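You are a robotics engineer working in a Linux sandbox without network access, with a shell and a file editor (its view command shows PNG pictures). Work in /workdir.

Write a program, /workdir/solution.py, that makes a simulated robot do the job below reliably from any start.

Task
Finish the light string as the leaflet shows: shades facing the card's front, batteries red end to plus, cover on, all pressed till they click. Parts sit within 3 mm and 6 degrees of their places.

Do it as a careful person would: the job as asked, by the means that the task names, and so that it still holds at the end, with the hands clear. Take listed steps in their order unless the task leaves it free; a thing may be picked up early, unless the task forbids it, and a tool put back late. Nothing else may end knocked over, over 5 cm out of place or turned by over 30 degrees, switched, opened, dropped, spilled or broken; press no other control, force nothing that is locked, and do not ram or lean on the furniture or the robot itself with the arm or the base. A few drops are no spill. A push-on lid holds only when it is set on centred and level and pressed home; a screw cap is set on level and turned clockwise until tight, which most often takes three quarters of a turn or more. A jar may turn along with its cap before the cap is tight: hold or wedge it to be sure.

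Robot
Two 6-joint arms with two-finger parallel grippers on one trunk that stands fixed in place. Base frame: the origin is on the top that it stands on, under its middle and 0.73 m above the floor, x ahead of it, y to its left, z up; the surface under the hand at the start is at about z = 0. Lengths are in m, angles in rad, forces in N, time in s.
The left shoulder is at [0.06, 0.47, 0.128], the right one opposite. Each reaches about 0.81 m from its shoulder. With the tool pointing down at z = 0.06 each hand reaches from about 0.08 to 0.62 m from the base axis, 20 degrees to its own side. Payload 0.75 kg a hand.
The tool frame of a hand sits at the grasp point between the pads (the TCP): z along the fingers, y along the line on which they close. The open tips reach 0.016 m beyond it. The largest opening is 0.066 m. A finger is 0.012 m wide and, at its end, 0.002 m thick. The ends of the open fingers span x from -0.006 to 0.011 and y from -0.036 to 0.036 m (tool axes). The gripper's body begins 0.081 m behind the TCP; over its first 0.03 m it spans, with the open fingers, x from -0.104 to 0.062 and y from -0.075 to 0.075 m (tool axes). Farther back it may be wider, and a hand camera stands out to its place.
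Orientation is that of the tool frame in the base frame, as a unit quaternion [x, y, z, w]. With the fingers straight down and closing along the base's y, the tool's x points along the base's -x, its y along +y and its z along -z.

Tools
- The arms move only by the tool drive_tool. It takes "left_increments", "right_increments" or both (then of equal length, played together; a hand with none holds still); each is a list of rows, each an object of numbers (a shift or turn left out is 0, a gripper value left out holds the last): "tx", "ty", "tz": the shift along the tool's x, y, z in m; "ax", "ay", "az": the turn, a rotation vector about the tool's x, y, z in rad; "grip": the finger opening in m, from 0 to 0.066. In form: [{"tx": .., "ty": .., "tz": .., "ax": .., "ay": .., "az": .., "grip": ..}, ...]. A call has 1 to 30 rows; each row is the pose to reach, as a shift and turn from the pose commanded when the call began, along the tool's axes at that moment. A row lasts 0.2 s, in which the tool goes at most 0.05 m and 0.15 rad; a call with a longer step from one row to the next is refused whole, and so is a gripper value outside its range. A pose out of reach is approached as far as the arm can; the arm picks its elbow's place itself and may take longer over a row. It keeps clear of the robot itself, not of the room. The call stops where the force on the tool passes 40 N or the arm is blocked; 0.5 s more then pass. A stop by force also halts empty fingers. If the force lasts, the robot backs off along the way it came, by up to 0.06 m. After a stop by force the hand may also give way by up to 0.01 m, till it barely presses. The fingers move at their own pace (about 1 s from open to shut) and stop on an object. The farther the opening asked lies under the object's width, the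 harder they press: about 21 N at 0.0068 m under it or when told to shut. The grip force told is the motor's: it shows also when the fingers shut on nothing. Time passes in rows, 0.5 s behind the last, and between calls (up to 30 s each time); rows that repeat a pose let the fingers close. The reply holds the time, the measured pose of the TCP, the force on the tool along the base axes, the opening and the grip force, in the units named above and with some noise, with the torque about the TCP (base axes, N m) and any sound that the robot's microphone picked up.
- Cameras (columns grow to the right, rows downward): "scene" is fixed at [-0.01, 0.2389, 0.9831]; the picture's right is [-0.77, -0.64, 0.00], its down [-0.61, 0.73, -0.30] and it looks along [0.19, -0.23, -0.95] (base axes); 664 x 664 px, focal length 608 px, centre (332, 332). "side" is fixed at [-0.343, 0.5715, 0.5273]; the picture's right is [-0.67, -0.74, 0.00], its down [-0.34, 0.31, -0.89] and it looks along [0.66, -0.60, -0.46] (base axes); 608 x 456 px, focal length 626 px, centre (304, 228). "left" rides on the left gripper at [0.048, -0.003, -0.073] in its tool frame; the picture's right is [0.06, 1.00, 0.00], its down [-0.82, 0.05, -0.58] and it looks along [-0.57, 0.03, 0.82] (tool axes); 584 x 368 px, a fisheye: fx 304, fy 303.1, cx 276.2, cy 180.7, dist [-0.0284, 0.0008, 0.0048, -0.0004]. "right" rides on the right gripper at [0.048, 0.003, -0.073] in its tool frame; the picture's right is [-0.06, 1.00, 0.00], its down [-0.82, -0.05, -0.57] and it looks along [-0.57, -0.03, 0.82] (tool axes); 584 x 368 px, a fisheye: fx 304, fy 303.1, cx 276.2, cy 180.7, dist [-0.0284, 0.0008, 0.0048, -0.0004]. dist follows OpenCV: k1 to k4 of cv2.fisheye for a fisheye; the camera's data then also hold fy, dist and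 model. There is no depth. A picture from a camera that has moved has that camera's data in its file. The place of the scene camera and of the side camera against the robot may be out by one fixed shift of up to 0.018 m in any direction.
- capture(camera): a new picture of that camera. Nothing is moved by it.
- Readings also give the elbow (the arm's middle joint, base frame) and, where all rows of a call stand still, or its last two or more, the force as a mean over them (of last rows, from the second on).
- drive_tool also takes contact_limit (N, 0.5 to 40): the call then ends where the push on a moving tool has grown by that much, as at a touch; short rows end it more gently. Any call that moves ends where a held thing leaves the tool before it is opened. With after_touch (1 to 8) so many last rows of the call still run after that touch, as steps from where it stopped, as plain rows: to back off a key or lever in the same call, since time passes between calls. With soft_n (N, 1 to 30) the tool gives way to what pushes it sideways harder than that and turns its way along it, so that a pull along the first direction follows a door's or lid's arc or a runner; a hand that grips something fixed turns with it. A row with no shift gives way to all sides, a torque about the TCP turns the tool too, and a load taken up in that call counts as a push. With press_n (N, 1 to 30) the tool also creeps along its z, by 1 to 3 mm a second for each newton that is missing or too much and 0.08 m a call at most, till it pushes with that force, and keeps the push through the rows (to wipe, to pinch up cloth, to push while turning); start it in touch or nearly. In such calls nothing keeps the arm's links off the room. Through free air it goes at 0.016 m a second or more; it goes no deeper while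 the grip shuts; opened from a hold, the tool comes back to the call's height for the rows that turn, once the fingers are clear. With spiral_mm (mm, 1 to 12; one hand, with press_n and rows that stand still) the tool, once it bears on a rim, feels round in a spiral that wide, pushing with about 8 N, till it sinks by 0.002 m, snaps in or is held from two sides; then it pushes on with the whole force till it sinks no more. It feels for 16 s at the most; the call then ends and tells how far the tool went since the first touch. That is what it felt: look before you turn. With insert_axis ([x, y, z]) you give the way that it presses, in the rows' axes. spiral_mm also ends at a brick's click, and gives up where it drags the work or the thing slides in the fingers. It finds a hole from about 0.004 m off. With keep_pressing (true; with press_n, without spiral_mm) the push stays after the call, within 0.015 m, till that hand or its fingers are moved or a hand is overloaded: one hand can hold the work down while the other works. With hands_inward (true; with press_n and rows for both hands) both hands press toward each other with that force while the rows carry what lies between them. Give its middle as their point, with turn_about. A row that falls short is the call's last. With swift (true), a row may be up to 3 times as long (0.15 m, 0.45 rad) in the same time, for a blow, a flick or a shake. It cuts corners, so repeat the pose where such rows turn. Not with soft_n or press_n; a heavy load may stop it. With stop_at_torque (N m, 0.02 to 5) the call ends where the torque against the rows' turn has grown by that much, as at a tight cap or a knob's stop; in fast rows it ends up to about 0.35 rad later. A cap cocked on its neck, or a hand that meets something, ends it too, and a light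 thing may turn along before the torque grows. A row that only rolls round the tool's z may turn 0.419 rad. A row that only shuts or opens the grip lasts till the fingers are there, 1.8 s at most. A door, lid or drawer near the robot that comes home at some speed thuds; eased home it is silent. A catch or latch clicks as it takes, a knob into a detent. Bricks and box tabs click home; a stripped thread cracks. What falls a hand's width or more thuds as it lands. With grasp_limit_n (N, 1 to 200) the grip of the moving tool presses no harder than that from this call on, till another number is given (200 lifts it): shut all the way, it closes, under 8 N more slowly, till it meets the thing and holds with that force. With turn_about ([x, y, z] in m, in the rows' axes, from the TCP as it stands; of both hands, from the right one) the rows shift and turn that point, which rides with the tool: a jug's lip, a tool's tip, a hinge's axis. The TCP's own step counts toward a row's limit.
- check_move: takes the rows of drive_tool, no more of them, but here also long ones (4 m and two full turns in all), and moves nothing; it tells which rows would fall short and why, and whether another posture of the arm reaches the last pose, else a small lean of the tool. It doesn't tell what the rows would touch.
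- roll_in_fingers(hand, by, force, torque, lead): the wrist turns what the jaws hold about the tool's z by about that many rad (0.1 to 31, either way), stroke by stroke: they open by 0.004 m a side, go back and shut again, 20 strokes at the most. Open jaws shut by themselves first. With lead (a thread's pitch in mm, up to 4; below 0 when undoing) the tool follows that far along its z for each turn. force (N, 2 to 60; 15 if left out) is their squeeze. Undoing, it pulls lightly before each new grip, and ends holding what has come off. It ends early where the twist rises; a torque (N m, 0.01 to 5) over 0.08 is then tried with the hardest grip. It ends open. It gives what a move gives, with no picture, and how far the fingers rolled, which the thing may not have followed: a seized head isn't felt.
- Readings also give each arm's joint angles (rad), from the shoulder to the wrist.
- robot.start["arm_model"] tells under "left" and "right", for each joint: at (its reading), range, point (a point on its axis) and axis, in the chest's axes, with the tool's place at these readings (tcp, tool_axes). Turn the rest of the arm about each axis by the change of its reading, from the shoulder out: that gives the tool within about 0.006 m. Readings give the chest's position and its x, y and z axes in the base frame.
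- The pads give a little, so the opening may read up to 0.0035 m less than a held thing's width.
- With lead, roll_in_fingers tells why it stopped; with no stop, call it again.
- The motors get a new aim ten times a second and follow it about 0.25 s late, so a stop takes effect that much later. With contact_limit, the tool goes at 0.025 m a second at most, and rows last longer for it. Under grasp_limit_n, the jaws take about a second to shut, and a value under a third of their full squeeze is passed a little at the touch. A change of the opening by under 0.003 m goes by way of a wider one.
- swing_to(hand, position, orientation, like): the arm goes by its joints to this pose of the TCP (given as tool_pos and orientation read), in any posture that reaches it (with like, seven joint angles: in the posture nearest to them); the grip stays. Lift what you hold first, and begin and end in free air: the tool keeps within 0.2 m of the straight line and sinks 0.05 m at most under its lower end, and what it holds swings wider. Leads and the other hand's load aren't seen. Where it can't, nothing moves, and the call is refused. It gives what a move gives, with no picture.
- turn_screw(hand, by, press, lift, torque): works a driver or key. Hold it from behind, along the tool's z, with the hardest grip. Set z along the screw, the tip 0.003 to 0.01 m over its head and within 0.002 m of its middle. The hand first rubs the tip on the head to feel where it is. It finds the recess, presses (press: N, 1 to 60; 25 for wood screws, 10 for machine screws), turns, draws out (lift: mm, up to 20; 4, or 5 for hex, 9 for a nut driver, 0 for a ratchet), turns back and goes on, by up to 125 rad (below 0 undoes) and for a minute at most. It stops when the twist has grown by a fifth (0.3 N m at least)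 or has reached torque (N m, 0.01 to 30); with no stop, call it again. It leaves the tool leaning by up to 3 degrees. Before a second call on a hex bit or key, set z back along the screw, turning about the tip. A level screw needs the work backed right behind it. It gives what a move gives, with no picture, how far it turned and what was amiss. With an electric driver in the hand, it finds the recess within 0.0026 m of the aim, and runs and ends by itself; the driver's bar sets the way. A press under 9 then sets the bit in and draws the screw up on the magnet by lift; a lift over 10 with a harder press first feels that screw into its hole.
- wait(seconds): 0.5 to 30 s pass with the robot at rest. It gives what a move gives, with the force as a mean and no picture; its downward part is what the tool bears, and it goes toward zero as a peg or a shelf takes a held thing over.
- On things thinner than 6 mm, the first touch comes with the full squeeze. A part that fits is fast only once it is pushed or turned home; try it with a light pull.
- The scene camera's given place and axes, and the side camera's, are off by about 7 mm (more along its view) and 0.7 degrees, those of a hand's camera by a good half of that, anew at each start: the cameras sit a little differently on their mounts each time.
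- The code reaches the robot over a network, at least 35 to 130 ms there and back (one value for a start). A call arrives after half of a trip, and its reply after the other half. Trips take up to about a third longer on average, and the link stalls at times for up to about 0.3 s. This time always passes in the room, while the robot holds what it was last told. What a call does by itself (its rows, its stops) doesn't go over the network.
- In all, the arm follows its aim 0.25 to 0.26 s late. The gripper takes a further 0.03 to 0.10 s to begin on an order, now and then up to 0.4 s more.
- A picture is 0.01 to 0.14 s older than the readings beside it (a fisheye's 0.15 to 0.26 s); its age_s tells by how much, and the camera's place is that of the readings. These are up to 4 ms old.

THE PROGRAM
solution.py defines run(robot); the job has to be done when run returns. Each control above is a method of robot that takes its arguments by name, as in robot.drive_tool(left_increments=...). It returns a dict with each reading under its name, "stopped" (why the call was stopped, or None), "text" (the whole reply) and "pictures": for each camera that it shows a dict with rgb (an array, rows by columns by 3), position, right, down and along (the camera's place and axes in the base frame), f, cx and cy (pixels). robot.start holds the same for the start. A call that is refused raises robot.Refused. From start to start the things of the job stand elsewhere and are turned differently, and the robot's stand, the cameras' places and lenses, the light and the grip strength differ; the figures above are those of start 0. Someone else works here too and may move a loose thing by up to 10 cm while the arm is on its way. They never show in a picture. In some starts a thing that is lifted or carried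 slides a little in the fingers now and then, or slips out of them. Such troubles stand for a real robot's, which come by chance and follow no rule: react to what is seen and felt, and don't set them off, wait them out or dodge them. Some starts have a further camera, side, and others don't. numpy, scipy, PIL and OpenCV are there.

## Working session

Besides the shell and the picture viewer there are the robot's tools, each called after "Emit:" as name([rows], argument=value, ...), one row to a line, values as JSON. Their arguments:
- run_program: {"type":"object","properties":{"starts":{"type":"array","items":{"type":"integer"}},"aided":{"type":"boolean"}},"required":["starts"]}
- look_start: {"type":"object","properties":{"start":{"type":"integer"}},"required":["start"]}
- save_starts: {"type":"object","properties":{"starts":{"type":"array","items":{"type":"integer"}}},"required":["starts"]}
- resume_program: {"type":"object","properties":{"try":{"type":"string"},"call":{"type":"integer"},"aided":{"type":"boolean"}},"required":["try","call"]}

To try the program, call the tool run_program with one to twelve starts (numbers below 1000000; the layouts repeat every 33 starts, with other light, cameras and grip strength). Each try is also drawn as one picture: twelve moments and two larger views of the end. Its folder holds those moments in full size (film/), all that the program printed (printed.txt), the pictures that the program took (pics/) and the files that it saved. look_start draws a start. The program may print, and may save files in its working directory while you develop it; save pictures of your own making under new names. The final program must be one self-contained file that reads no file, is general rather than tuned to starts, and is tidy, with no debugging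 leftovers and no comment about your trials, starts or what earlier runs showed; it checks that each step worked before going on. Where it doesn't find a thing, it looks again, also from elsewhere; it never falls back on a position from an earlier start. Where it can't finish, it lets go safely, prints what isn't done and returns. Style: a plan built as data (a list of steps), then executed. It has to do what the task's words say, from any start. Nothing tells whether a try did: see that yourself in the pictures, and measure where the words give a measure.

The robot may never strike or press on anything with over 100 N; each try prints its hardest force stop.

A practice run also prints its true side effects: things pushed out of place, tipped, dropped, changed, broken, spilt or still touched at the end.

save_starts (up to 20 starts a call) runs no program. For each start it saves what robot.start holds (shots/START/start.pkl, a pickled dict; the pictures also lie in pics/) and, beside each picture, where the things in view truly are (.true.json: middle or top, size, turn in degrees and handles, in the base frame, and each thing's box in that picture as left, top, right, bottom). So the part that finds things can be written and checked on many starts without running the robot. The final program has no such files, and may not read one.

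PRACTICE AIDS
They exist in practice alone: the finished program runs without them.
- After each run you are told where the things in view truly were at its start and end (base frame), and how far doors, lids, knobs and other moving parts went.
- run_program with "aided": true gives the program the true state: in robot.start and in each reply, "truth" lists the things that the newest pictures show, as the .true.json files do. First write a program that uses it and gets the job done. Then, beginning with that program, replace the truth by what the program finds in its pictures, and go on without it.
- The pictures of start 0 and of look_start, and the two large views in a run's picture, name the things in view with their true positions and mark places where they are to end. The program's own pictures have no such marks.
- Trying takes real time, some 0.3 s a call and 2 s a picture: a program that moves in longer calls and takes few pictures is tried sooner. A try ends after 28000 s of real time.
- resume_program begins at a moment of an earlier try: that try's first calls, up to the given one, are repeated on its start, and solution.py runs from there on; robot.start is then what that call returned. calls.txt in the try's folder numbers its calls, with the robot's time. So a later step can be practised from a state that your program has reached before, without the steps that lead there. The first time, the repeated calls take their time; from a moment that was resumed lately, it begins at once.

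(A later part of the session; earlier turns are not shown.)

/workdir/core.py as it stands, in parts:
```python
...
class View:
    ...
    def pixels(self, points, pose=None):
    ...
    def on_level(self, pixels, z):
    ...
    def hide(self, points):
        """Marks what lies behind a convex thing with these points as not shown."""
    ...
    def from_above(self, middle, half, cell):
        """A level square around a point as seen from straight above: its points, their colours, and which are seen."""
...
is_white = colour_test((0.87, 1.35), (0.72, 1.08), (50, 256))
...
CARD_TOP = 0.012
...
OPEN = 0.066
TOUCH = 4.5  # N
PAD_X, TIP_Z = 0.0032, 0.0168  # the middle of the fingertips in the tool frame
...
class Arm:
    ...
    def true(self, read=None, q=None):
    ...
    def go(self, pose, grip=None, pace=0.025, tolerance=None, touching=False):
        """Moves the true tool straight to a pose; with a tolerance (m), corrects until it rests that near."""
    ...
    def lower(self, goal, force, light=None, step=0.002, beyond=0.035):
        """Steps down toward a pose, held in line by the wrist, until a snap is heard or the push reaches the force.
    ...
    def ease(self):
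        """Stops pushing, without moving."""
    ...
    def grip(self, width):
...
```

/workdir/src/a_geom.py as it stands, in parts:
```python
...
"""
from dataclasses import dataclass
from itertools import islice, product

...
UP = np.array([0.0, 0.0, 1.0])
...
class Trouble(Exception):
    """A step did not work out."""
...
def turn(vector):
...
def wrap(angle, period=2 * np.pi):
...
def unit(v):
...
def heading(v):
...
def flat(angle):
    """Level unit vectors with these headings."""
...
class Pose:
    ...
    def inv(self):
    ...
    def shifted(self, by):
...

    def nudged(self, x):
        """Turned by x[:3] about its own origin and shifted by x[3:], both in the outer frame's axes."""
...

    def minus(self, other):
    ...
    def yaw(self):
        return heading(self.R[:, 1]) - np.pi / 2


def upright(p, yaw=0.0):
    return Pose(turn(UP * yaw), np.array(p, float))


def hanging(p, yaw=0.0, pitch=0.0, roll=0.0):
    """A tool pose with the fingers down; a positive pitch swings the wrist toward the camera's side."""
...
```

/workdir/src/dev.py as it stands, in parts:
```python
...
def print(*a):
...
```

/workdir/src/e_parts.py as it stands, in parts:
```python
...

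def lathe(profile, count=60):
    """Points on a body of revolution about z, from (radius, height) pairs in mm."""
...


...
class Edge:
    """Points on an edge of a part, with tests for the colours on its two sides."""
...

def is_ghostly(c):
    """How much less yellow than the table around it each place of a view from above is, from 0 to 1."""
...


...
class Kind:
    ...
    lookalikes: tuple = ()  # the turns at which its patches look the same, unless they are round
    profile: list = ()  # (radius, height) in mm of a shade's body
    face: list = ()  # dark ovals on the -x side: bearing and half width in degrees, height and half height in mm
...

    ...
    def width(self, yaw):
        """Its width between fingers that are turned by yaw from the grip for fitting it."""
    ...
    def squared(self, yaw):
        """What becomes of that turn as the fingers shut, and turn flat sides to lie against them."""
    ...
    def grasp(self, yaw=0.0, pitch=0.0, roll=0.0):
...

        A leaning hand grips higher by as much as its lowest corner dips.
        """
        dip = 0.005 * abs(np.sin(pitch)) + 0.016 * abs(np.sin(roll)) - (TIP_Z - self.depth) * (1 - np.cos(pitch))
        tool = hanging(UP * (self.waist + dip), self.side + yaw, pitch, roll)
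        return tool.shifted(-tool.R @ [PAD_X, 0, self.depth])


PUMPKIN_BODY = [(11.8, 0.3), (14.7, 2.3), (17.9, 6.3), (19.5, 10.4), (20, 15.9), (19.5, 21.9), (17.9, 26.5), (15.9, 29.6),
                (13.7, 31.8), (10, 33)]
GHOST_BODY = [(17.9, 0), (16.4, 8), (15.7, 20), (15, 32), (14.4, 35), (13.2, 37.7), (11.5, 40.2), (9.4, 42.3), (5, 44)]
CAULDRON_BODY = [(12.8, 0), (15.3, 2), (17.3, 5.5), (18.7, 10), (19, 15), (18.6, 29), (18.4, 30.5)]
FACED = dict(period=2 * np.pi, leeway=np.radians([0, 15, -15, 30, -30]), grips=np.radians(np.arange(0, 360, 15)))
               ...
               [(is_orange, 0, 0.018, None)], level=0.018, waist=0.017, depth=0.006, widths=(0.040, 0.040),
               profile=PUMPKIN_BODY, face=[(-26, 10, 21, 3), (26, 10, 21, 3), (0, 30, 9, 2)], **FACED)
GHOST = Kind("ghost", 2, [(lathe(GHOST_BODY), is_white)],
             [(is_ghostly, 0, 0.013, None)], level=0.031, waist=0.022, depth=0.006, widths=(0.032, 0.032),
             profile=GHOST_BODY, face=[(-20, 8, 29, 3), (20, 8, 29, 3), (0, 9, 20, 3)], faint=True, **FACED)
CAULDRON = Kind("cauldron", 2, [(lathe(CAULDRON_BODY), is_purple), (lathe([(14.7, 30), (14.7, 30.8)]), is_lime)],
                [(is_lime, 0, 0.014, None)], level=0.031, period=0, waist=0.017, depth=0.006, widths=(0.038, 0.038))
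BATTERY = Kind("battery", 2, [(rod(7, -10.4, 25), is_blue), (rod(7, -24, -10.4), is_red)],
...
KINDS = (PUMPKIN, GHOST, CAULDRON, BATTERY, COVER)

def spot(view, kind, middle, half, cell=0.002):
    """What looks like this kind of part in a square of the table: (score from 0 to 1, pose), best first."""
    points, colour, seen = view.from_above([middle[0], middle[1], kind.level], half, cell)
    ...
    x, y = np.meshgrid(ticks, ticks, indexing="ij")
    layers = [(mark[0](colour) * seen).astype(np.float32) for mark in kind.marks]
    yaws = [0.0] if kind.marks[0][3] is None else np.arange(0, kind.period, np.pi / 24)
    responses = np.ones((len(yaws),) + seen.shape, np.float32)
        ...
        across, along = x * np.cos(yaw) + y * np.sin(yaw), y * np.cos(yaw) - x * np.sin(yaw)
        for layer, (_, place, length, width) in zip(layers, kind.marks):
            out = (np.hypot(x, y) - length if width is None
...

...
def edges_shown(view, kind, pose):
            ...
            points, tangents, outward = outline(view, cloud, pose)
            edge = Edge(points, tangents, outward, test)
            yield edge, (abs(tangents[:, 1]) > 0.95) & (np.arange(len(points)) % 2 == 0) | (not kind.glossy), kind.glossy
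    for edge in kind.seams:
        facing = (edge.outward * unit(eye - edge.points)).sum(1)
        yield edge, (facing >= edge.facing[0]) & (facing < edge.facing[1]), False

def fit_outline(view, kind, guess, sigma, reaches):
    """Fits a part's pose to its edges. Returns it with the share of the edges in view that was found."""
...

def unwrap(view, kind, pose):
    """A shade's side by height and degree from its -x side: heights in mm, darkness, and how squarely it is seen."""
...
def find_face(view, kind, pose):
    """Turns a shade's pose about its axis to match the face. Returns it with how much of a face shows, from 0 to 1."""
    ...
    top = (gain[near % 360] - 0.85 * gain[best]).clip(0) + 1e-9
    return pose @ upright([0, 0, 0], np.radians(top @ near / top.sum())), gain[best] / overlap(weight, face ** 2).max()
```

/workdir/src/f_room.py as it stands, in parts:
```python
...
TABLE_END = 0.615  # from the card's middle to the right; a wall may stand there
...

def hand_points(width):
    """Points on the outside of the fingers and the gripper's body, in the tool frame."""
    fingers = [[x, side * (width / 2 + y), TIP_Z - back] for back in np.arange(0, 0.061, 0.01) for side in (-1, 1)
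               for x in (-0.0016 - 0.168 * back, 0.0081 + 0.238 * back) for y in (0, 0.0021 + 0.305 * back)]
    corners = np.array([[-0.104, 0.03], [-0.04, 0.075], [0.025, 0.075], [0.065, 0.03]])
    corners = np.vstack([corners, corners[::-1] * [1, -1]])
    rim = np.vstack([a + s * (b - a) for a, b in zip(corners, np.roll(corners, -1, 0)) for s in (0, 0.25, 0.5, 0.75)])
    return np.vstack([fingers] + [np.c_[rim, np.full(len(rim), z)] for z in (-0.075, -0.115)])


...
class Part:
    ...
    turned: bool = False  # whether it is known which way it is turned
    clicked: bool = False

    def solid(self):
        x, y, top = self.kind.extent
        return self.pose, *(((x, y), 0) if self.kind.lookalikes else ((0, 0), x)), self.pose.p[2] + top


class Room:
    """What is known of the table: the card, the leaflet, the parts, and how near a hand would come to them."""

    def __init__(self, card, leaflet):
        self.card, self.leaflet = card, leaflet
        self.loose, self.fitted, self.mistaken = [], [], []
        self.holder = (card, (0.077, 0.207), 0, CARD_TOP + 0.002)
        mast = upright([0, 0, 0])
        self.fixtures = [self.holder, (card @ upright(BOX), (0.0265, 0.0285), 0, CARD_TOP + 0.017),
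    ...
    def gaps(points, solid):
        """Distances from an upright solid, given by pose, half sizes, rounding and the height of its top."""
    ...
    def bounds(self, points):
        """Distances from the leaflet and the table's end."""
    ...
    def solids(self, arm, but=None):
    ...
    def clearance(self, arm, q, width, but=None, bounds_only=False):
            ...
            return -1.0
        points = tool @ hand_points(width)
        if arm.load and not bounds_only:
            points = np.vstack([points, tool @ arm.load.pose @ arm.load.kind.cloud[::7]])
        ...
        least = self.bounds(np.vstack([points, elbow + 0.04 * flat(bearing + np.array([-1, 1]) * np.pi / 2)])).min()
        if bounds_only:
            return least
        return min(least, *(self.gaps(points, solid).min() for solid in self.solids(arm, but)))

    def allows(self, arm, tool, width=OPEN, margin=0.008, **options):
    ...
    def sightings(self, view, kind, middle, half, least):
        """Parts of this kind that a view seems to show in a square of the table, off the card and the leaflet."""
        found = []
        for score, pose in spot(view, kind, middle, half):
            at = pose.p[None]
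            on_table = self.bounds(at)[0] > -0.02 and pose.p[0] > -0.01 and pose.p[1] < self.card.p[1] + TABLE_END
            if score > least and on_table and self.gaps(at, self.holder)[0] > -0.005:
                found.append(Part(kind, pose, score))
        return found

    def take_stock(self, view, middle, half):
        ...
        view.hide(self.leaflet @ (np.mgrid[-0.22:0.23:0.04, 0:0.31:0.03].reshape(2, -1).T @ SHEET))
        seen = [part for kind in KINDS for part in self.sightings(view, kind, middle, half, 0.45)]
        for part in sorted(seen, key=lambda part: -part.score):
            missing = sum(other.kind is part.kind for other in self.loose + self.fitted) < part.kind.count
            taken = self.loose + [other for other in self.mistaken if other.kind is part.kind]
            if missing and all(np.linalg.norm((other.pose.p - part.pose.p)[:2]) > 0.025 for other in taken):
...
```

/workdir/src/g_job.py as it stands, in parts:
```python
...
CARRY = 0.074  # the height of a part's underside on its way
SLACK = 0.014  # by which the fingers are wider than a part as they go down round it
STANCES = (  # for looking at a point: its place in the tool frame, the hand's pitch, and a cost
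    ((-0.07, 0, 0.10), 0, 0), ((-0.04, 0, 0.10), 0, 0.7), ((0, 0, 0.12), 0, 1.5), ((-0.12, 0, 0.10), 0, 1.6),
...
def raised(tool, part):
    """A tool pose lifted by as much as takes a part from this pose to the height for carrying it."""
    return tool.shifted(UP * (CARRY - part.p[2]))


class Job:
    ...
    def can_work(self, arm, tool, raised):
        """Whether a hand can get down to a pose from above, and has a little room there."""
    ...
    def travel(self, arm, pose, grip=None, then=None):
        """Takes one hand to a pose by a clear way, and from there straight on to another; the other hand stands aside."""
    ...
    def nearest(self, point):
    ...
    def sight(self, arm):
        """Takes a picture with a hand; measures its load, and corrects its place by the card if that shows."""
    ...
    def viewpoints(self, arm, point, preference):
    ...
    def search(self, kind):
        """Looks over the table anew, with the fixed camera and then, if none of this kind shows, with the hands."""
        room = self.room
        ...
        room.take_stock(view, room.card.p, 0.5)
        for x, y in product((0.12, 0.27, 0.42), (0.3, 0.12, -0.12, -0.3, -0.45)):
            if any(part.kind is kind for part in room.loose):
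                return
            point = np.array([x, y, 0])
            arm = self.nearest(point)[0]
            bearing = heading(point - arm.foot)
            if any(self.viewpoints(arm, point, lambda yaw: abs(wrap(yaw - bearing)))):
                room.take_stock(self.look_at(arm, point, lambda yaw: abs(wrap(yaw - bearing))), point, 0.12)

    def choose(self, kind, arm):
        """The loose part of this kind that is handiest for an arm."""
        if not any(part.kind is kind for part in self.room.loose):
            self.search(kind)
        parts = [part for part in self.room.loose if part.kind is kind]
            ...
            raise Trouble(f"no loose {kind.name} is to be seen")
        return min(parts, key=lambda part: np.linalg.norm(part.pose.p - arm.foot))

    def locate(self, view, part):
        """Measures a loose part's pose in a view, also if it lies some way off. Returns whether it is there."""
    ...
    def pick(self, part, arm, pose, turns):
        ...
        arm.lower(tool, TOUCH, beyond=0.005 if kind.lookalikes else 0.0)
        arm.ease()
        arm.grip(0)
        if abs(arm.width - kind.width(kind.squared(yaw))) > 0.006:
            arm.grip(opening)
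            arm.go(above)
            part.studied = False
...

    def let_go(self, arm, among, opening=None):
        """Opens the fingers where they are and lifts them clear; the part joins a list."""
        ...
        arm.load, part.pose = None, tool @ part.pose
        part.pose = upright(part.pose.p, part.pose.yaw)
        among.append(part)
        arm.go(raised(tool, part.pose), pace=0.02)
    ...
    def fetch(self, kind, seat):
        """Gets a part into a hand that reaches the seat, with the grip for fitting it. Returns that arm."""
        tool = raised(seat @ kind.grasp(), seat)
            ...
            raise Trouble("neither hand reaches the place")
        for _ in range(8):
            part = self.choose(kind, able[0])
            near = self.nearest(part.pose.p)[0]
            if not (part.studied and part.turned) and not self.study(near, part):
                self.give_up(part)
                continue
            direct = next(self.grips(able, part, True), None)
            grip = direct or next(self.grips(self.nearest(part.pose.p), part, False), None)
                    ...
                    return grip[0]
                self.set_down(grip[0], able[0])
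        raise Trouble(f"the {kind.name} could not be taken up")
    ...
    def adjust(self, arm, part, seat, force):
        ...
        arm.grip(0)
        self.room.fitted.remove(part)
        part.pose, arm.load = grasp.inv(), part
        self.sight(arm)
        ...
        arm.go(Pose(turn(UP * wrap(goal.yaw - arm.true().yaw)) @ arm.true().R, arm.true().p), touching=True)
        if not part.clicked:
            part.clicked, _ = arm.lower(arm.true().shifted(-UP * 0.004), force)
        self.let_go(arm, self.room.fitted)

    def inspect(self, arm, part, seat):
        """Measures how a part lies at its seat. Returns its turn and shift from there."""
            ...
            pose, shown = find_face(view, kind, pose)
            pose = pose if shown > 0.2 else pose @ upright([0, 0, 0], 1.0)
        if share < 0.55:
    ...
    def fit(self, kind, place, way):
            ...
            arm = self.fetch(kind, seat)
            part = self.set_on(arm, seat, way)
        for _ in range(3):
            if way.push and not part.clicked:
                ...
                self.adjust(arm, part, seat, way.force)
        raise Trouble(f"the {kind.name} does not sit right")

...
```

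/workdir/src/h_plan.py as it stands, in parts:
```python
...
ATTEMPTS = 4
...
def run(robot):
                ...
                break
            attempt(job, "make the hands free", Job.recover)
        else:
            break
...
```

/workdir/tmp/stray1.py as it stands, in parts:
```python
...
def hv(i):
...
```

```bash
cd /workdir; grep -h "fit inspect" runs/01[4-6]*/trace.txt | awk '{print $4, $6}' | sort -k2 -n | head -8; cat > tmp/e.py <<'E'
exec(open('/workdir/tmp/sub.py').read())
sub('a_geom.py',
'from dataclasses import dataclass\n','from contextlib import suppress\nfrom dataclasses import dataclass\n',
'''    def nudged(self, x):''','''    def spun(self, angle):
        """Turned about its own z."""
        return Pose(self.R @ turn(UP * angle), self.p)

    def nudged(self, x):''',
'''        return heading(self.R[:, 1]) - np.pi / 2
''','''        return heading(self.R[:, 1]) - np.pi / 2

    @property
    def tilt(self):
        return np.arccos(np.clip(self.R[2, 2], -1, 1))
''')
sub('e_parts.py',
'''def lathe(profile''','''LYING = 1.68  # the tilt of a shade that lies on its side
TIPPED = 0.7  # the tilt beyond which a part does not fall back onto its underside


def lathe(profile''',
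'''def is_ghostly(c):''','''def socket(colour):
    """The edge of the hole in a shade's underside."""
    round_ = flat(np.arange(30) * np.pi / 15)
    return Edge(0.0065 * round_, np.cross(UP, round_), -round_, colour)


def is_ghostly(c):''',
'''    profile: list = ()  #''','''    underside: list = ()  # its patches when it has tipped over, if they are others
    profile: list = ()  #''',
'''        tool = hanging(UP * (self.waist + dip), self.side + yaw, pitch, roll)
        return tool.shifted(-tool.R @ [PAD_X, 0, self.depth])
''','''        tool = hanging(UP * (self.waist + (0 if self.profile else dip)), self.side + yaw, pitch, roll)
        return tool.shifted(-tool.R @ [PAD_X, 0, self.depth])

    def hides(self, points, eye):
        """Which of these points a shade's body hides from the eye, all in its own frame."""
        if not self.profile:
            return np.zeros(len(points), bool)
        radii, heights = np.array(self.profile).T / 1000
        way = points[:, None] + unit(eye - points)[:, None] * np.arange(0.003, 0.04, 0.002)[:, None]
        return (np.linalg.norm(way[..., :2], axis=-1) < np.interp(way[..., 2], heights, radii, 0, 0) - 0.0015).any(1)

    def resting(self, R, point):
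        """Its pose when it is turned by R and rests on a floor, with its waist over this point of the floor."""
        return Pose(R, point - (R @ UP) * self.waist * [1, 1, 0] - UP * (self.cloud @ R[2]).min())
''',
'''        A leaning hand grips higher by as much as its lowest corner dips.''',
'''        A leaning hand grips a low part higher by as much as its lowest corner dips.''',
'profile=PUMPKIN_BODY, face=[(-26, 10, 21, 3), (26, 10, 21, 3), (0, 30, 9, 2)], **FACED)',
'profile=PUMPKIN_BODY, seams=[socket(is_orange)],\n               face=[(-26, 10, 21, 3), (26, 10, 21, 3), (0, 30, 9, 2)], **FACED)',
'profile=GHOST_BODY, face=[(-20, 8, 29, 3), (20, 8, 29, 3), (0, 9, 20, 3)], faint=True, **FACED)',
'profile=GHOST_BODY, seams=[socket(is_white)], faint=True,\n             face=[(-20, 8, 29, 3), (20, 8, 29, 3), (0, 9, 20, 3)], **FACED)',
'depth=0.006, widths=(0.038, 0.038))',
'depth=0.006, widths=(0.038, 0.038),\n                profile=CAULDRON_BODY, seams=[socket(is_purple)], underside=[(is_purple, 0, 0.018, None)])',
'def spot(view, kind, middle, half, cell=0.002):','def spot(view, kind, marks, middle, half, cell=0.002):',
'"""What looks like this kind of part in a square','"""What has these marks of a kind of part in a square',
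'for mark in kind.marks]','for mark in marks]',
'if kind.marks[0][3] is None','if marks[0][3] is None',
'zip(layers, kind.marks)','zip(layers, marks)',
'''            edge = Edge(points, tangents, outward, test)
            yield edge, (abs(tangents[:, 1]) > 0.95) & (np.arange(len(points)) % 2 == 0) | (not kind.glossy), kind.glossy
''','''            sides = (abs(tangents[:, 1]) > 0.95) & (np.arange(len(points)) % 2 == 0)
            yield Edge(points, tangents, outward, test), sides if kind.glossy else ~kind.hides(points, eye), kind.glossy
''',
'''        yield edge, (facing >= edge.facing[0]) & (facing < edge.facing[1]), False''',
'''        yield edge, (facing >= edge.facing[0]) & (facing < edge.facing[1]) & ~kind.hides(edge.points, eye), False''',
'''def unwrap(view, kind, pose):''','''def ways_to_lie(view, kind, seen, floors):
    """Poses in which a fallen part may lie on these floors, where a view shows its marks at the seen pose."""
    if kind.profile:
        ways = [(turn([0, tilt, 0]), 0) for tilt in (0, np.pi)]
        ways += product([turn(UP * a) @ turn([0, LYING, 0]) for a in np.arange(12) * np.pi / 6], (0, -0.009, 0.009))
    else:
        leans = [0 * UP, *(0.35 * flat(seen.yaw + np.arange(4) * np.pi / 2))]
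        ways = [(turn(lean) @ seen.spun(a).R, 0) for lean in leans for a in kind.lookalikes]
    pixel = view.pixels([*seen.p[:2], kind.level])
    for floor, (R, along) in product(floors, ways):
        pose = kind.resting(R, UP * floor)
        middle = pose @ (UP * (min(kind.waist, kind.level) + along))
        yield pose.shifted(view.on_level(pixel, middle[2]) - middle)


def fit_fallen(views, kind, starts):
    """The pose that fits the views best, from all these starts; the newest view comes last."""
    sigma = [0.04, 0.04, 0.2, 0.01, 0.01, 0.003] if kind.profile else [0.2, 0.2, 0.2, 0.01, 0.01, 0.008]
    best, most = None, 0.5 * len(views)
    for start in starts:
        pose, share = fit_outline(views[-1], kind, start, sigma, (16, 8, 4, 2, 2))
        if share > 0.45:
            total = 0
            for view in views:
                pose, share = fit_outline(view, kind, pose, sigma, (12, 6, 3, 2))
                total += share
            if total > most:
                best, most = pose, total
    return best


def unwrap(view, kind, pose):''',
'return pose @ upright([0, 0, 0], np.radians(top @ near / top.sum())), gain','return pose.spun(np.radians(top @ near / top.sum())), gain')
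sub('f_room.py',
'''def hand_points(width):
    """Points on the outside of the fingers and the gripper's body, in the tool frame."""
    fingers = [[x, side * (width / 2 + y), TIP_Z - back] for back in np.arange(0, 0.061, 0.01) for side in (-1, 1)
               for x in (-0.0016 - 0.168 * back, 0.0081 + 0.238 * back) for y in (0, 0.0021 + 0.305 * back)]
    corners''','''def finger_points(width):
    """Points on the outside of the fingers, in the tool frame."""
    return np.array([[x, side * (width / 2 + y), TIP_Z - back] for back in np.arange(0, 0.061, 0.01) for side in (-1, 1)
                     for x in (-0.0016 - 0.168 * back, 0.0081 + 0.238 * back) for y in (0, 0.0021 + 0.305 * back)])


def body_points():
    """Points on the outside of the gripper's body, in the tool frame."""
    corners''',
'''    rim = np.vstack([a + s * (b - a) for a, b in zip(corners, np.roll(corners, -1, 0)) for s in (0, 0.25, 0.5, 0.75)])
    return np.vstack([fingers] + [np.c_[rim, np.full(len(rim), z)] for z in (-0.075, -0.115)])
''','''    ring = np.vstack([a + s * (b - a) for a, b in zip(corners, np.roll(corners, -1, 0)) for s in (0, 0.25, 0.5, 0.75)])
    return np.vstack([np.c_[ring, np.full(len(ring), z)] for z in (-0.075, -0.115)])


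BODY = body_points()
''',
'''    clicked: bool = False

    def solid(self):
        x, y, top = self.kind.extent
        return self.pose, *(((x, y), 0) if self.kind.lookalikes else ((0, 0), x)), self.pose.p[2] + top
''','''    clicked: bool = False
    views: tuple = ()  # the last views of it where it lies

    @property
    def tipped(self):
        return self.pose.tilt > TIPPED and bool(self.kind.profile)

    def solid(self):
        x, y, top = self.kind.extent
        if self.tipped:
            middle = self.pose @ (UP * top / 2)
            return upright(middle), (0, 0), np.hypot(x, top / 2), middle[2] + x
        top += self.pose.p[2] + y * np.sin(self.pose.tilt)
        return (self.pose, (0, 0), x, top) if self.kind.profile else (self.pose, (x, y), 0, top)
''',
'''        self.holder = (card''','''        self.fallen = set()  # the kinds of which a part may lie anywhere, and any way up
        self.holder = (card''',
'''        points = tool @ hand_points(width)
''','''        body = tool @ BODY
        points = np.vstack([body, tool @ finger_points(width)])
''',
'''        if bounds_only:
            return least
''','''        least = min(least, body[:, 2].min())
        if bounds_only:
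            return least
''',
'''        """Parts of this kind that a view seems to show in a square of the table, off the card and the leaflet."""
        found = []
        for score, pose in spot(view, kind, middle, half):
            at = pose.p[None]
            on_table = self.bounds(at)[0] > -0.02 and pose.p[0] > -0.01 and pose.p[1] < self.card.p[1] + TABLE_END
            if score > least and on_table and self.gaps(at, self.holder)[0] > -0.005:
                found.append(Part(kind, pose, score))
        return found
''','''        """Parts of this kind that a view seems to show in a square of the table; on the card only after a fall."""
        fallen = kind in self.fallen
        spots = spot(view, kind, kind.marks, middle, half)
        if fallen and kind.underside:
            spots += spot(view, kind, kind.underside, middle, half)
        return [Part(kind, pose, score) for score, pose in spots
                if score > least and self.bounds(pose.p[None])[0] > -0.02 and pose.p[1] < self.card.p[1] + TABLE_END
                and (fallen or (pose.p[0] > -0.01 and self.from_holder(pose) > -0.005))]

    def from_holder(self, pose):
        """The level distance from the card's holder; below 0 over it."""
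        return self.gaps(pose.p[None] * [1, 1, 0], self.holder)[0]

    def floors(self, pose):
        """The heights on which a fallen part may rest there."""
        return (0.0,) if self.from_holder(pose) > 0.035 else (0.0, CARD_TOP, 2 * CARD_TOP)

    def count(self, kind):
        return sum(part.kind is kind for part in self.loose + self.fitted)

    def lacks(self, kind):
        """Whether a part of this kind has to be sought: no loose one is known, or a fallen one isn't."""
        return all(part.kind is not kind for part in self.loose) or (kind in self.fallen and self.count(kind) < kind.count)
''',
'''        seen = [part for kind''','''        for part in self.fitted:
            view.hide(part.pose @ part.kind.cloud)
        seen = [part for kind''',
'''            missing = sum(other.kind is part.kind for other in self.loose + self.fitted) < part.kind.count
''','''            missing = self.count(part.kind) < part.kind.count
''')
sub('g_job.py',
'''    return tool.shifted(UP * (CARRY - part.p[2]))
''','''    return tool.shifted(UP * (CARRY - part.p[2] + 0.018 * (1 - part.R[2, 2])))


def backed(tool, distance):
    """A tool pose drawn back along the fingers."""
    return tool.shifted(-distance * tool.R[:, 2])
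''',
'''        """Looks over the table anew, with the fixed camera and then, if none of this kind shows, with the hands."""''',
'''        """Looks over the table anew, with the fixed camera and then, while this kind is lacking, with the hands."""''',
'''        for x, y in product((0.12, 0.27, 0.42), (0.3, 0.12, -0.12, -0.3, -0.45)):
            if any(part.kind is kind for part in room.loose):
                return
''','''        for x, y in product((0.27, 0.1, 0.44), (-0.12, -0.3, -0.45, 0.45, 0.3, 0.12)):
            if not room.lacks(kind):
                return
''',
'''            if any(self.viewpoints(arm, point, lambda yaw: abs(wrap(yaw - bearing)))):
''','''            with suppress(Trouble):
''',
'''        """The loose part of this kind that is handiest for an arm."""
        if not any(part.kind is kind for part in self.room.loose):
''','''        """The loose part of this kind that is in the way on the card, or else is handiest for an arm."""
        if self.room.lacks(kind):
''',
'key=lambda part: np.linalg.norm(part.pose.p - arm.foot))','key=lambda part: (self.room.from_holder(part.pose) > 0, np.linalg.norm(part.pose.p - arm.foot)))')
s=open('/workdir/src/g_job.py').read()
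a=s.index('    def locate(self');b=s.index('    def let_go(self')
new='''    def starts(self, view, part):
        """Groups of poses from which a part's outline is sought in a view, the likeliest first."""
        room, kind, expected = self.room, part.kind, part.pose
        others = [other.pose.p for other in room.loose if other is not part and other.kind is kind and other.score > 0.6]
        seen = [other.pose for other in room.sightings(view, kind, expected.p, 0.13, 0.2)
                if all(np.linalg.norm(other.pose.p - p) > 0.02 for p in others)]
        seen = sorted(seen, key=lambda pose: np.linalg.norm(pose.p - expected.p))[:3]
        if kind not in room.fallen:
            return [[upright([*pose.p[:2], expected.p[2]], pose.yaw + a) for a in kind.lookalikes or (0,)]
                    for pose in [expected] * part.studied + seen]
        ways = [way for pose in seen for way in ways_to_lie(view, kind, pose, room.floors(pose))]
        pose = fit_fallen((*part.views, view)[-2:], kind, [expected] * part.studied + ways)
        return [] if pose is None else [[pose if pose.tilt > 0.12 else upright(pose.p, pose.yaw)]]

    def locate(self, view, part):
        """Measures a loose part's pose in a view, also if it lies some way off. Returns whether it is there."""
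        kind, expected = part.kind, part.pose
        sigma = [0.003, 0.003, 0.1 if kind.lookalikes else 0.001, 0.01, 0.01, 0.002]
        for starts in self.starts(view, part):
            pose, share = max((fit_outline(view, kind, start, sigma, (16, 8, 4, 2, 2)) for start in starts),
                              key=lambda fit: fit[1])
            if share > 0.5:
                off = expected.inv() @ pose
                pose = pose.spun((wrap(off.yaw, kind.period) if kind.lookalikes else 0) - off.yaw)
                moved = np.linalg.norm(off.p[:2]) > 0.01 or off.tilt > 0.3
                part.pose, part.score = pose if pose.tilt > 0.1 else upright(pose.p, pose.yaw), 2.0
                part.studied, part.turned = True, (part.turned and not moved) or not kind.face
                part.views = (*part.views[-1:], view)
                return True
        part.views = ()
        return False

    def study(self, arm, part):
        """Looks at a loose part, from several sides if it fell or faces away. Returns whether it is there."""
        tried, hint = [], None

        def cost(yaw):
            if hint is not None:
                return 2 * abs(wrap(yaw - hint))
            fresh = min([abs(wrap(yaw - before)) for before in tried] + [2.0])
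            return 0.3 * abs(wrap(yaw - arm.true().yaw)) - 2 * fresh

        for _ in range(5):
            view = self.look_at(arm, part.pose.p, cost)
            tried.append(arm.true().yaw)
            if not self.locate(view, part):
                return False
            if not (part.turned or part.tipped):
                pose, shown = find_face(view, part.kind, part.pose)
                hint = pose.yaw if 0.06 < shown <= 0.4 and hint is None else None
                if shown > 0.4:
                    part.pose, part.turned = pose, True
            if (part.turned or part.tipped) and len(tried) > (part.kind in self.room.fallen):
                break
        return True

    def give_up(self, part):
        """Looks over the table again for a part that isn't as it was seen; a place that misleads twice is left."""
        doubted, part.score = part.score < 0.6, 0
        self.search(part.kind)
        for other in self.room.loose:
            if other.kind is part.kind and np.linalg.norm((other.pose.p - part.pose.p)[:2]) < 0.015:
                other.score = 0.5
                if doubted:
                    self.room.loose.remove(other)
                    self.room.mistaken.append(other)
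                elif self.room.fallen:
                    self.room.fallen.add(part.kind)
                break

    # taking parts

    def grasps(self, arm, part, for_fitting):
        """Clear grips on a loose part, the best first: its pose as one of its like poses, and the hand's turns."""
        kind = part.kind
        poses = [part.pose.spun(a) for a in np.arange(0, 6.28, kind.period or np.pi / 12)]
        if for_fitting:
            options = product(poses, kind.leeway if part.turned else (), (0,), kind.rolls)
        else:
            pitches = np.arange(-180, 180, 6) if part.tipped else (0, 15, -15, 25, -25, 35, -35)
            options = product(poses, kind.grips, np.radians(pitches), kind.rolls)

        def cost(option):
            pose, yaw, pitch, roll = option
            awry = abs(yaw) if for_fitting else 5 * abs(yaw - kind.squared(yaw))
            return 4 * awry + 8 * (abs(pitch) + abs(roll)) + 0.3 * abs(wrap(pose.yaw + kind.side + yaw))

        wedged = kind.lookalikes and self.room.from_holder(part.pose) < 0
        for margin, (pose, *turns) in product((0.007, 0.001, -0.008)[:3 if wedged else 2], sorted(options, key=cost)):
            tool, opening = pose @ kind.grasp(*turns), kind.width(turns[0]) + SLACK
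            if (tool.tilt > np.pi - LEANING and not (part.tipped and abs(tool.R[2, 1]) > 0.135)
                    and self.room.allows(arm, tool.shifted(UP * 0.003), opening, margin, but=part)
                    and self.room.allows(arm, backed(tool, 0.045), margin=abs(margin), but=part)
                    and self.room.allows(arm, raised(tool, pose))):
                yield pose, turns

    def grips(self, arms, part, for_fitting):
        """Those grips of these arms that the robot can get to."""
        for arm in arms:
            for pose, turns in self.grasps(arm, part, for_fitting):
                tool = pose @ part.kind.grasp(*turns)
                if self.can_work(arm, tool, raised(tool, pose)):
                    yield arm, pose, turns

    def pick(self, part, arm, pose, turns):
        """Takes a part up, after a last look at it. Returns False, with the hand raised, if it isn't as expected."""
        kind, (yaw, pitch, _) = part.kind, turns
        grasp, opening = kind.grasp(*turns), kind.width(yaw) + SLACK
        above = raised(pose @ grasp, pose)
        self.travel(arm, above, OPEN, then=backed(pose @ grasp, 0.045))
        part.pose = pose
        there = self.locate(self.sight(arm), part)
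        waist = upright(UP * kind.waist)
        off = (part.pose @ waist).minus(pose @ waist)
        if not there or np.linalg.norm(off[3:]) > 0.011 or abs(off[2]) > 0.25 or np.linalg.norm(off[:2]) > 0.4:
            part.studied = there
            arm.go(above)
            return False
        tool = (pose @ waist).nudged(off * [0, 0, 1, 1, 1, 1]) @ waist.inv() @ grasp
        arm.go(backed(tool, 0.04), opening, tolerance=0.0015)
        arm.go(tool.shifted(UP * (0.015 if kind in self.room.fallen else 0.007)), pace=0.015, tolerance=0.001)
        arm.lower(tool, TOUCH, beyond=0.005 if kind.lookalikes else 0.0)
        arm.ease()
        arm.grip(0)
        part.views = ()
        if abs(arm.width - kind.width(kind.squared(yaw))) > 0.006:
            arm.grip(opening)
            arm.go(above)
            part.studied = False
            return False
        self.room.loose.remove(part)
        part.pose, arm.load = kind.grasp(kind.squared(yaw), pitch).inv(), part
        arm.go(raised(tool, pose), pace=0.02)
        return True

    def free_points(self, arm, fitter):
        """Points of the table with room for an arm's load that the fitter reaches too, the best first."""
        room, kind = self.room, arm.load.kind
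        points, colour, seen = self.overview.from_above([0.2, 0, 0], 0.36, 0.01)
        reach = np.linalg.norm(kind.extent[:2]) if kind.lookalikes else kind.extent[0]
        bare = cv2.distanceTransform((is_white(colour) & seen).astype(np.uint8), cv2.DIST_L2, 3) * 0.01 > reach + 0.01
        points, bare = points[::2, ::2].reshape(-1, 3), bare[::2, ::2].ravel()
        gap = np.min([room.gaps(points, solid) for solid in room.solids(arm)] + [room.bounds(points)], 0) - reach
        far = np.max([np.linalg.norm(points - a.foot, axis=1) for a in (arm, fitter)], 0)
        cost = 0.3 * ~bare + 3 * (0.04 - gap).clip(0) + abs(far - 0.3) + 0.3 * np.linalg.norm(points - arm.true().p, axis=1)
        roomy = np.min([np.linalg.norm(points - a.foot, axis=1) for a in self.arms], 0) > 0.22
        roomy &= (np.linalg.norm(points, axis=1) > 0.115) & (points[:, 0] > 0.07)
        usable = np.flatnonzero((gap > 0.015) & (far < 0.565) & roomy)
        return points[usable[cost[usable].argsort()][:60]]

    def handy(self, arm, part):
        """Whether an arm can grip a part for fitting it or, if it has tipped over, so as to turn it up."""
        if part.tipped:
            return any(abs(turns[1]) < part.pose.tilt - 0.6 for _, turns in islice(self.grasps(arm, part, False), 1))
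        return any(self.grasps(arm, Part(part.kind, upright(part.pose.p, part.pose.yaw), turned=True), True))

    def free_places(self, arm, fitter):
        """Poses in which an arm can set its load down, as nearly upright as it can, so that it is handy for the fitter."""
        room, kind, grasp = self.room, arm.load.kind, arm.load.pose.inv()
        lean = np.pi - grasp.tilt
        axis = unit(np.cross(UP, grasp.R[:, 2])) if lean < 3 else grasp.R[:, 1]
        tilts = [tilt for tilt in ((0, 0.25, LYING, np.pi) if kind.profile else (0,)) if abs(lean - tilt) < LEANING]
        yaws = np.radians([0, 45, -45, 90, -90, 135, -135, 180])
        for tilt, point, yaw in product(tilts, self.free_points(arm, fitter), yaws):
            place = kind.resting(turn(UP * yaw) @ turn(axis * tilt), point)
            tool = place @ grasp
            if (room.allows(arm, tool, arm.width + SLACK) and room.allows(arm, raised(tool, place))
                    and self.handy(fitter, Part(kind, place)) and self.can_work(arm, tool, raised(tool, place))):
                yield place

    def set_down(self, arm, fitter):
        """Puts the load on the table, within the fitter's reach."""
        part = arm.load
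        place = next(self.free_places(arm, fitter), None)
        if place is None:
            raise Trouble(f"there is no free place for the {part.kind.name}")
        tool = place @ part.pose.inv()
        self.travel(arm, raised(tool, place), then=tool.shifted(UP * 0.04))
        try:
            self.sight(arm)
        except Trouble:
            part.studied = False
            self.room.fallen.add(part.kind)
        if self.room.allows(arm, place @ part.pose.inv(), bounds_only=True):
            tool = place @ part.pose.inv()
        arm.go(tool.shifted(UP * (0.014 if part.studied else 0.03)), pace=0.015)
        arm.lower(tool, TOUCH, step=0.003)
        self.let_go(arm, self.room.loose)
        if not part.tipped:
            part.pose.p[2] = 0
        part.studied &= place.tilt < 0.1

'''
open('/workdir/src/g_job.py','w').write(s[:a]+new+s[b:])
sub('g_job.py',
'STANCES = (','LEANING = 1.0  # the most by which a hand leans as it grips or sets down\nSTANCES = (',
'''        part.pose = upright(part.pose.p, part.pose.yaw)
        among.append''','''        if not part.tipped:
            part.pose = upright(part.pose.p, part.pose.yaw)
        among.append''',
'''        """Gets a part into a hand that reaches the seat, with the grip for fitting it. Returns that arm."""''',
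'''        """Gets a part into a hand with the grip for fitting it, unless it has fallen onto the seat. Returns the arm."""''',
'''        for _ in range(8):
            part = self.choose(kind, able[0])
            near = self.nearest(part.pose.p)[0]
            if not (part.studied and part.turned) and not self.study(near, part):
                self.give_up(part)
                continue
''','''        for _ in range(10):
            part = self.choose(kind, able[0])
            if not (part.studied and part.turned):
                if not self.study(self.nearest(part.pose.p)[0], part):
                    self.give_up(part)
                    continue
                if part.lies_at(seat):
                    self.room.loose.remove(part)
                    self.room.fitted.append(part)
                    return able[0]
''',
'self.set_down(grip[0], able[0])','self.set_down(grip[0], grip[0] if grip[1].tilt > TIPPED else able[0])',
'pose = pose if shown > 0.2 else pose @ upright([0, 0, 0], 1.0)','pose = pose if shown > 0.2 else pose.spun(1.0)',
'''            self.room.fitted.remove(part)
            raise Trouble(f"the {kind.name} is not on its place")''','''            if not part.clicked:
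                self.room.fitted.remove(part)
                self.room.fallen.add(kind)
            raise Trouble(f"the {kind.name} is not seen on its place")''',
'''            part = self.set_on(arm, seat, way)
''','''            part = self.set_on(arm, seat, way) if arm.load else self.room.fitted[-1]
''',
'''        raise Trouble(f"the {kind.name} does not sit right")''','''        if not part.clicked:
            self.room.fitted.remove(part)
            self.room.loose.append(part)
            self.room.fallen.add(kind)
        raise Trouble(f"the {kind.name} does not sit right")''',
'''            arm.ease()
            if arm.load and arm.width < 0.004:
                arm.load = None
''','''            arm.ease()
            if arm.load and arm.width < 0.004:
                self.room.fallen.add(arm.load.kind)
                arm.load = None
''')
sub('f_room.py','''    def solid(self):''','''    def lies_at(self, seat):
        off = seat.inv() @ self.pose
        askew = abs(wrap(off.yaw, self.kind.period)) if self.kind.lookalikes else 0
        return np.linalg.norm(off.p[:2]) < 0.003 and off.p[2] < 0.008 and max(off.tilt, askew) < 0.13

    def solid(self):''')
sub('h_plan.py','''            attempt(job, "make the hands free", Job.recover)
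''','''            any(attempt(job, "make the hands free", Job.recover) for _ in range(ATTEMPTS))
''')
E
python3 tmp/e.py && ./build.sh && cat > tmp/x.py <<'E'
exec(open('/workdir/tmp/stray1.py').read())
import time
K={k.name:k for k in KINDS}
job=Job(Fake(start(20)))
i=0;ims=[]
while i<len(S):
    js=[j for j in (i,i+1) if j<len(S) and np.allclose(S[j][1]['p'],S[i][1]['p'])];n=S[i][1];k=K[n['kind']];i=js[-1]+1
    for order in (js,js[::-1])[:len(js)]:
        room=job.room=Room(Pose(*n['card']),Pose(*n['leaflet']));room.fallen={k};t=time.time()
        c=room.sightings(sv(js[0]),k,n['p'],.05,.45)
        if not c: print(js,k.name,'not in scene');break
        part=min(c,key=lambda p:np.linalg.norm(p.pose.p-n['p']));room.loose=[part];o=''
        for j in order:
            v=hv(j);ok=job.locate(v,part)
            o+=' | %d t%3.0f b%4.0f %s'%(ok,np.degrees(part.pose.tilt),np.degrees(heading(part.pose.R[:,2]) if k.profile else part.pose.yaw),((part.pose@(UP*k.extent[2]/2)-n['p'])*1000).round())
        print(order,k.name[:5],n['truth']['tilt'],'%.2f'%max(p.score for p in c),o,'%.0fs'%(time.time()-t))
E
python3 tmp/x.py
```

```text
pumpkin 0.65
pumpkin 0.68
pumpkin 0.68
pumpkin 0.69
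pumpkin 0.69
cover 0.72
pumpkin 0.72
pumpkin 0.72
[0, 1] pumpk 90 2.00  | 1 t 95 b   4 [ 1. -2.  2.] | 1 t 96 b   4 [ 1. -3.  1.] 5s
[1, 0] pumpk 90 2.00  | 1 t 96 b   4 [ 1. -3.  1.] | 1 t 95 b   4 [ 1. -2.  2.] 4s
[2, 3] ghost 96 2.00  | 1 t 96 b-130 [ 1.  1. -5.] | 1 t 93 b-129 [-5.  3. -4.] 3s
[3, 2] ghost 96 2.00  | 1 t 93 b-130 [-5.  3. -4.] | 1 t 93 b-132 [ 1.  1. -5.] 3s
[4] cauld 0 2.00  | 1 t  0 b   0 [ 0. -1. -8.] 1s
[5, 6] pumpk 0 2.00  | 1 t174 b 148 [ -0.   0. -10.] | 1 t169 b -99 [-2.  0. -9.] 7s
[6, 5] pumpk 0 2.00  | 1 t 96 b 101 [-2.  4. -7.] | 1 t  0 b   0 [ 1.  0. -5.] 8s
[7, 8] ghost 96 2.00  | 1 t 96 b-119 [ 1. -2. -4.] | 1 t 97 b-118 [ 4.  1. -6.] 2s
[8, 7] ghost 96 2.00  | 1 t 98 b-118 [ 4.  1. -6.] | 1 t 96 b-119 [ 1. -2. -4.] 2s
[9, 10] cauld 0 2.00  | 1 t  0 b   0 [-0.  1. -3.] | 1 t  0 b   0 [-1.  2. -3.] 3s
[10, 9] cauld 0 2.00  | 1 t  0 b   0 [-1.  2. -3.] | 1 t  0 b   0 [-0.  1. -3.] 3s
[11, 12] batte 18 2.00  | 1 t 23 b  15 [ 2. -3. -3.] | 1 t  8 b  16 [ 0. -2.  1.] 2s
[12, 11] batte 18 2.00  | 1 t 21 b  22 [ 10.  18. -25.] | 1 t 22 b  15 [ 1. -0. -1.] 2s
[13, 14] cover 30 2.00  | 1 t 30 b  15 [ 1. -0. -2.] | 1 t 31 b  12 [ 0.  4. -2.] 5s
[14, 13] cover 30 2.00  | 1 t 31 b  12 [ 0.  4. -2.] | 1 t 30 b  15 [ 1. -0. -2.] 4s
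[15, 16] pumpk 90 2.00  | 1 t 92 b 109 [ 2. -1. -4.] | 1 t 92 b 109 [-0. -0. -1.] 6s
[16, 15] pumpk 90 2.00  | 1 t 92 b 109 [-0. -0. -1.] | 1 t 90 b 110 [ 2. -1. -4.] 4s
[17, 18] ghost 96 2.00  | 1 t 94 b 161 [ 1.  1. -2.] | 1 t 96 b 160 [-1.  0. -2.] 2s
[18, 17] ghost 96 2.00  | 1 t105 b 162 [-19.   5. -17.] | 1 t 95 b 161 [ 1.  1. -2.] 2s
[19, 20] cauld 180 2.00  | 1 t179 b -15 [-1. -1. -2.] | 1 t179 b  52 [-0. -0. -1.] 2s
[20, 19] cauld 180 2.00  | 1 t179 b  59 [-0. -1. -1.] | 1 t179 b  -9 [-1. -1. -2.] 2s
[21, 22] pumpk 0 2.00  | 1 t  0 b   0 [-2.  0. -3.] | 1 t  0 b   0 [-4.  0. -2.] 4s
[22, 21] pumpk 0 2.00  | 1 t 97 b 178 [-7.  0. -6.] | 1 t  0 b   0 [-2.  0. -3.] 4s
[23, 24] ghost 96 2.00  | 1 t 93 b 114 [ 2.  1. -5.] | 1 t 96 b 112 [ 0.  1. -3.] 2s
[24, 23] ghost 96 2.00  | 1 t 96 b 112 [ 0.  1. -3.] | 1 t 94 b 114 [ 2.  1. -5.] 3s
[25, 26] cauld 180 2.00  | 1 t179 b   3 [-0.  0. -0.] | 1 t180 b 122 [-1.  0.  0.] 4s
[26, 25] cauld 180 2.00  | 1 t179 b 125 [-1.  0.  0.] | 1 t179 b   3 [-0.  0. -0.] 4s
[27, 28] batte 11 2.00  | 1 t 20 b  34 [ 2.  1. -2.] | 1 t 21 b  35 [ 2. -1.  1.] 2s
[28, 27] batte 11 2.00  | 1 t 20 b   2 [  26. -111.  -28.] | 1 t 20 b  35 [ 1.  1. -1.] 2s
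[29, 30] cover 14 2.00  | 1 t 11 b-161 [-0.  1.  1.] | 1 t 13 b-159 [ 0.  0. -1.] 6s
[30, 29] cover 14 2.00  | 1 t 13 b-159 [ 0.  0. -1.] | 1 t 11 b-161 [-0.  1.  1.] 5s
[31, 32] pumpk 0 2.00  | 1 t  0 b   0 [-0.  0. -3.] | 1 t  0 b   0 [-2.  1. -3.] 7s
[32, 31] pumpk 0 2.00  | 1 t 96 b 113 [-3.  4. -6.] | 1 t  0 b   0 [-0.  0. -3.] 7s
[33, 34] ghost 0 2.00  | 1 t 95 b  91 [ 171. -150.   -7.] | 0 t 95 b  91 [ 171. -150.   -7.] 1s
[34, 33] ghost 0 2.00  | 1 t  0 b   0 [-1. -0.  1.] | 1 t  0 b   0 [-1.  3.  1.] 2s
[35, 36] cauld 180 2.00  | 1 t179 b  34 [ 0.  0. -0.] | 1 t179 b 141 [-1.  1. -1.] 6s
[36, 35] cauld 180 2.00  | 1 t179 b-172 [-1.  1. -1.] | 1 t180 b 106 [ 1.  0. -1.] 6s
[37, 38] pumpk 0 2.00  | 1 t  0 b   0 [-0. -0. -1.] | 1 t  0 b   0 [-1. -2. -1.] 2s
[38, 37] pumpk 0 2.00  | 1 t173 b   6 [-0. -3. -5.] | 1 t  0 b   0 [-0. -0. -1.] 2s
[39, 40] ghost 96 2.00  | 1 t 95 b -57 [ 3. -2. -3.] | 1 t 92 b -57 [-1. -1. -5.] 2s
[40, 39] ghost 96 2.00  | 1 t 91 b -57 [-1. -1. -5.] | 1 t 95 b -57 [ 4. -3. -3.] 2s
[41, 42] cauld 0 2.00  | 1 t172 b -74 [-91. -57.  -3.] | 0 t172 b -74 [-91. -57.  -3.] 4s
[42, 41] cauld 0 2.00  | 0 t  0 b   0 [ 0.  2. -2.] | 1 t172 b -74 [-91. -57.  -3.] 4s
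[43, 44] batte 23 2.00  | 1 t 27 b -10 [-0. -1.  2.] | 1 t 25 b  -4 [1. 0. 0.] 2s
[44, 43] batte 23 2.00  | 1 t 25 b  -4 [ 1. -0.  1.] | 1 t 17 b  -9 [-0. -1.  2.] 2s
[45, 46] cover 15 2.00  | 1 t 15 b  24 [ 1.  0. -0.] | 1 t 14 b  23 [-2.  4. -2.] 5s
[46, 45] cover 15 2.00  | 1 t 14 b  23 [-2.  4. -2.] | 1 t 15 b  24 [ 1.  0. -0.] 4s
[47, 48] pumpk 109 2.00  | 1 t110 b  21 [ 0.  0. -1.] | 1 t110 b  23 [-1.  2. -2.] 7s
[48, 47] pumpk 109 2.00  | 1 t109 b  22 [-1.  2. -2.] | 1 t111 b  22 [-0.  0. -1.] 6s
```

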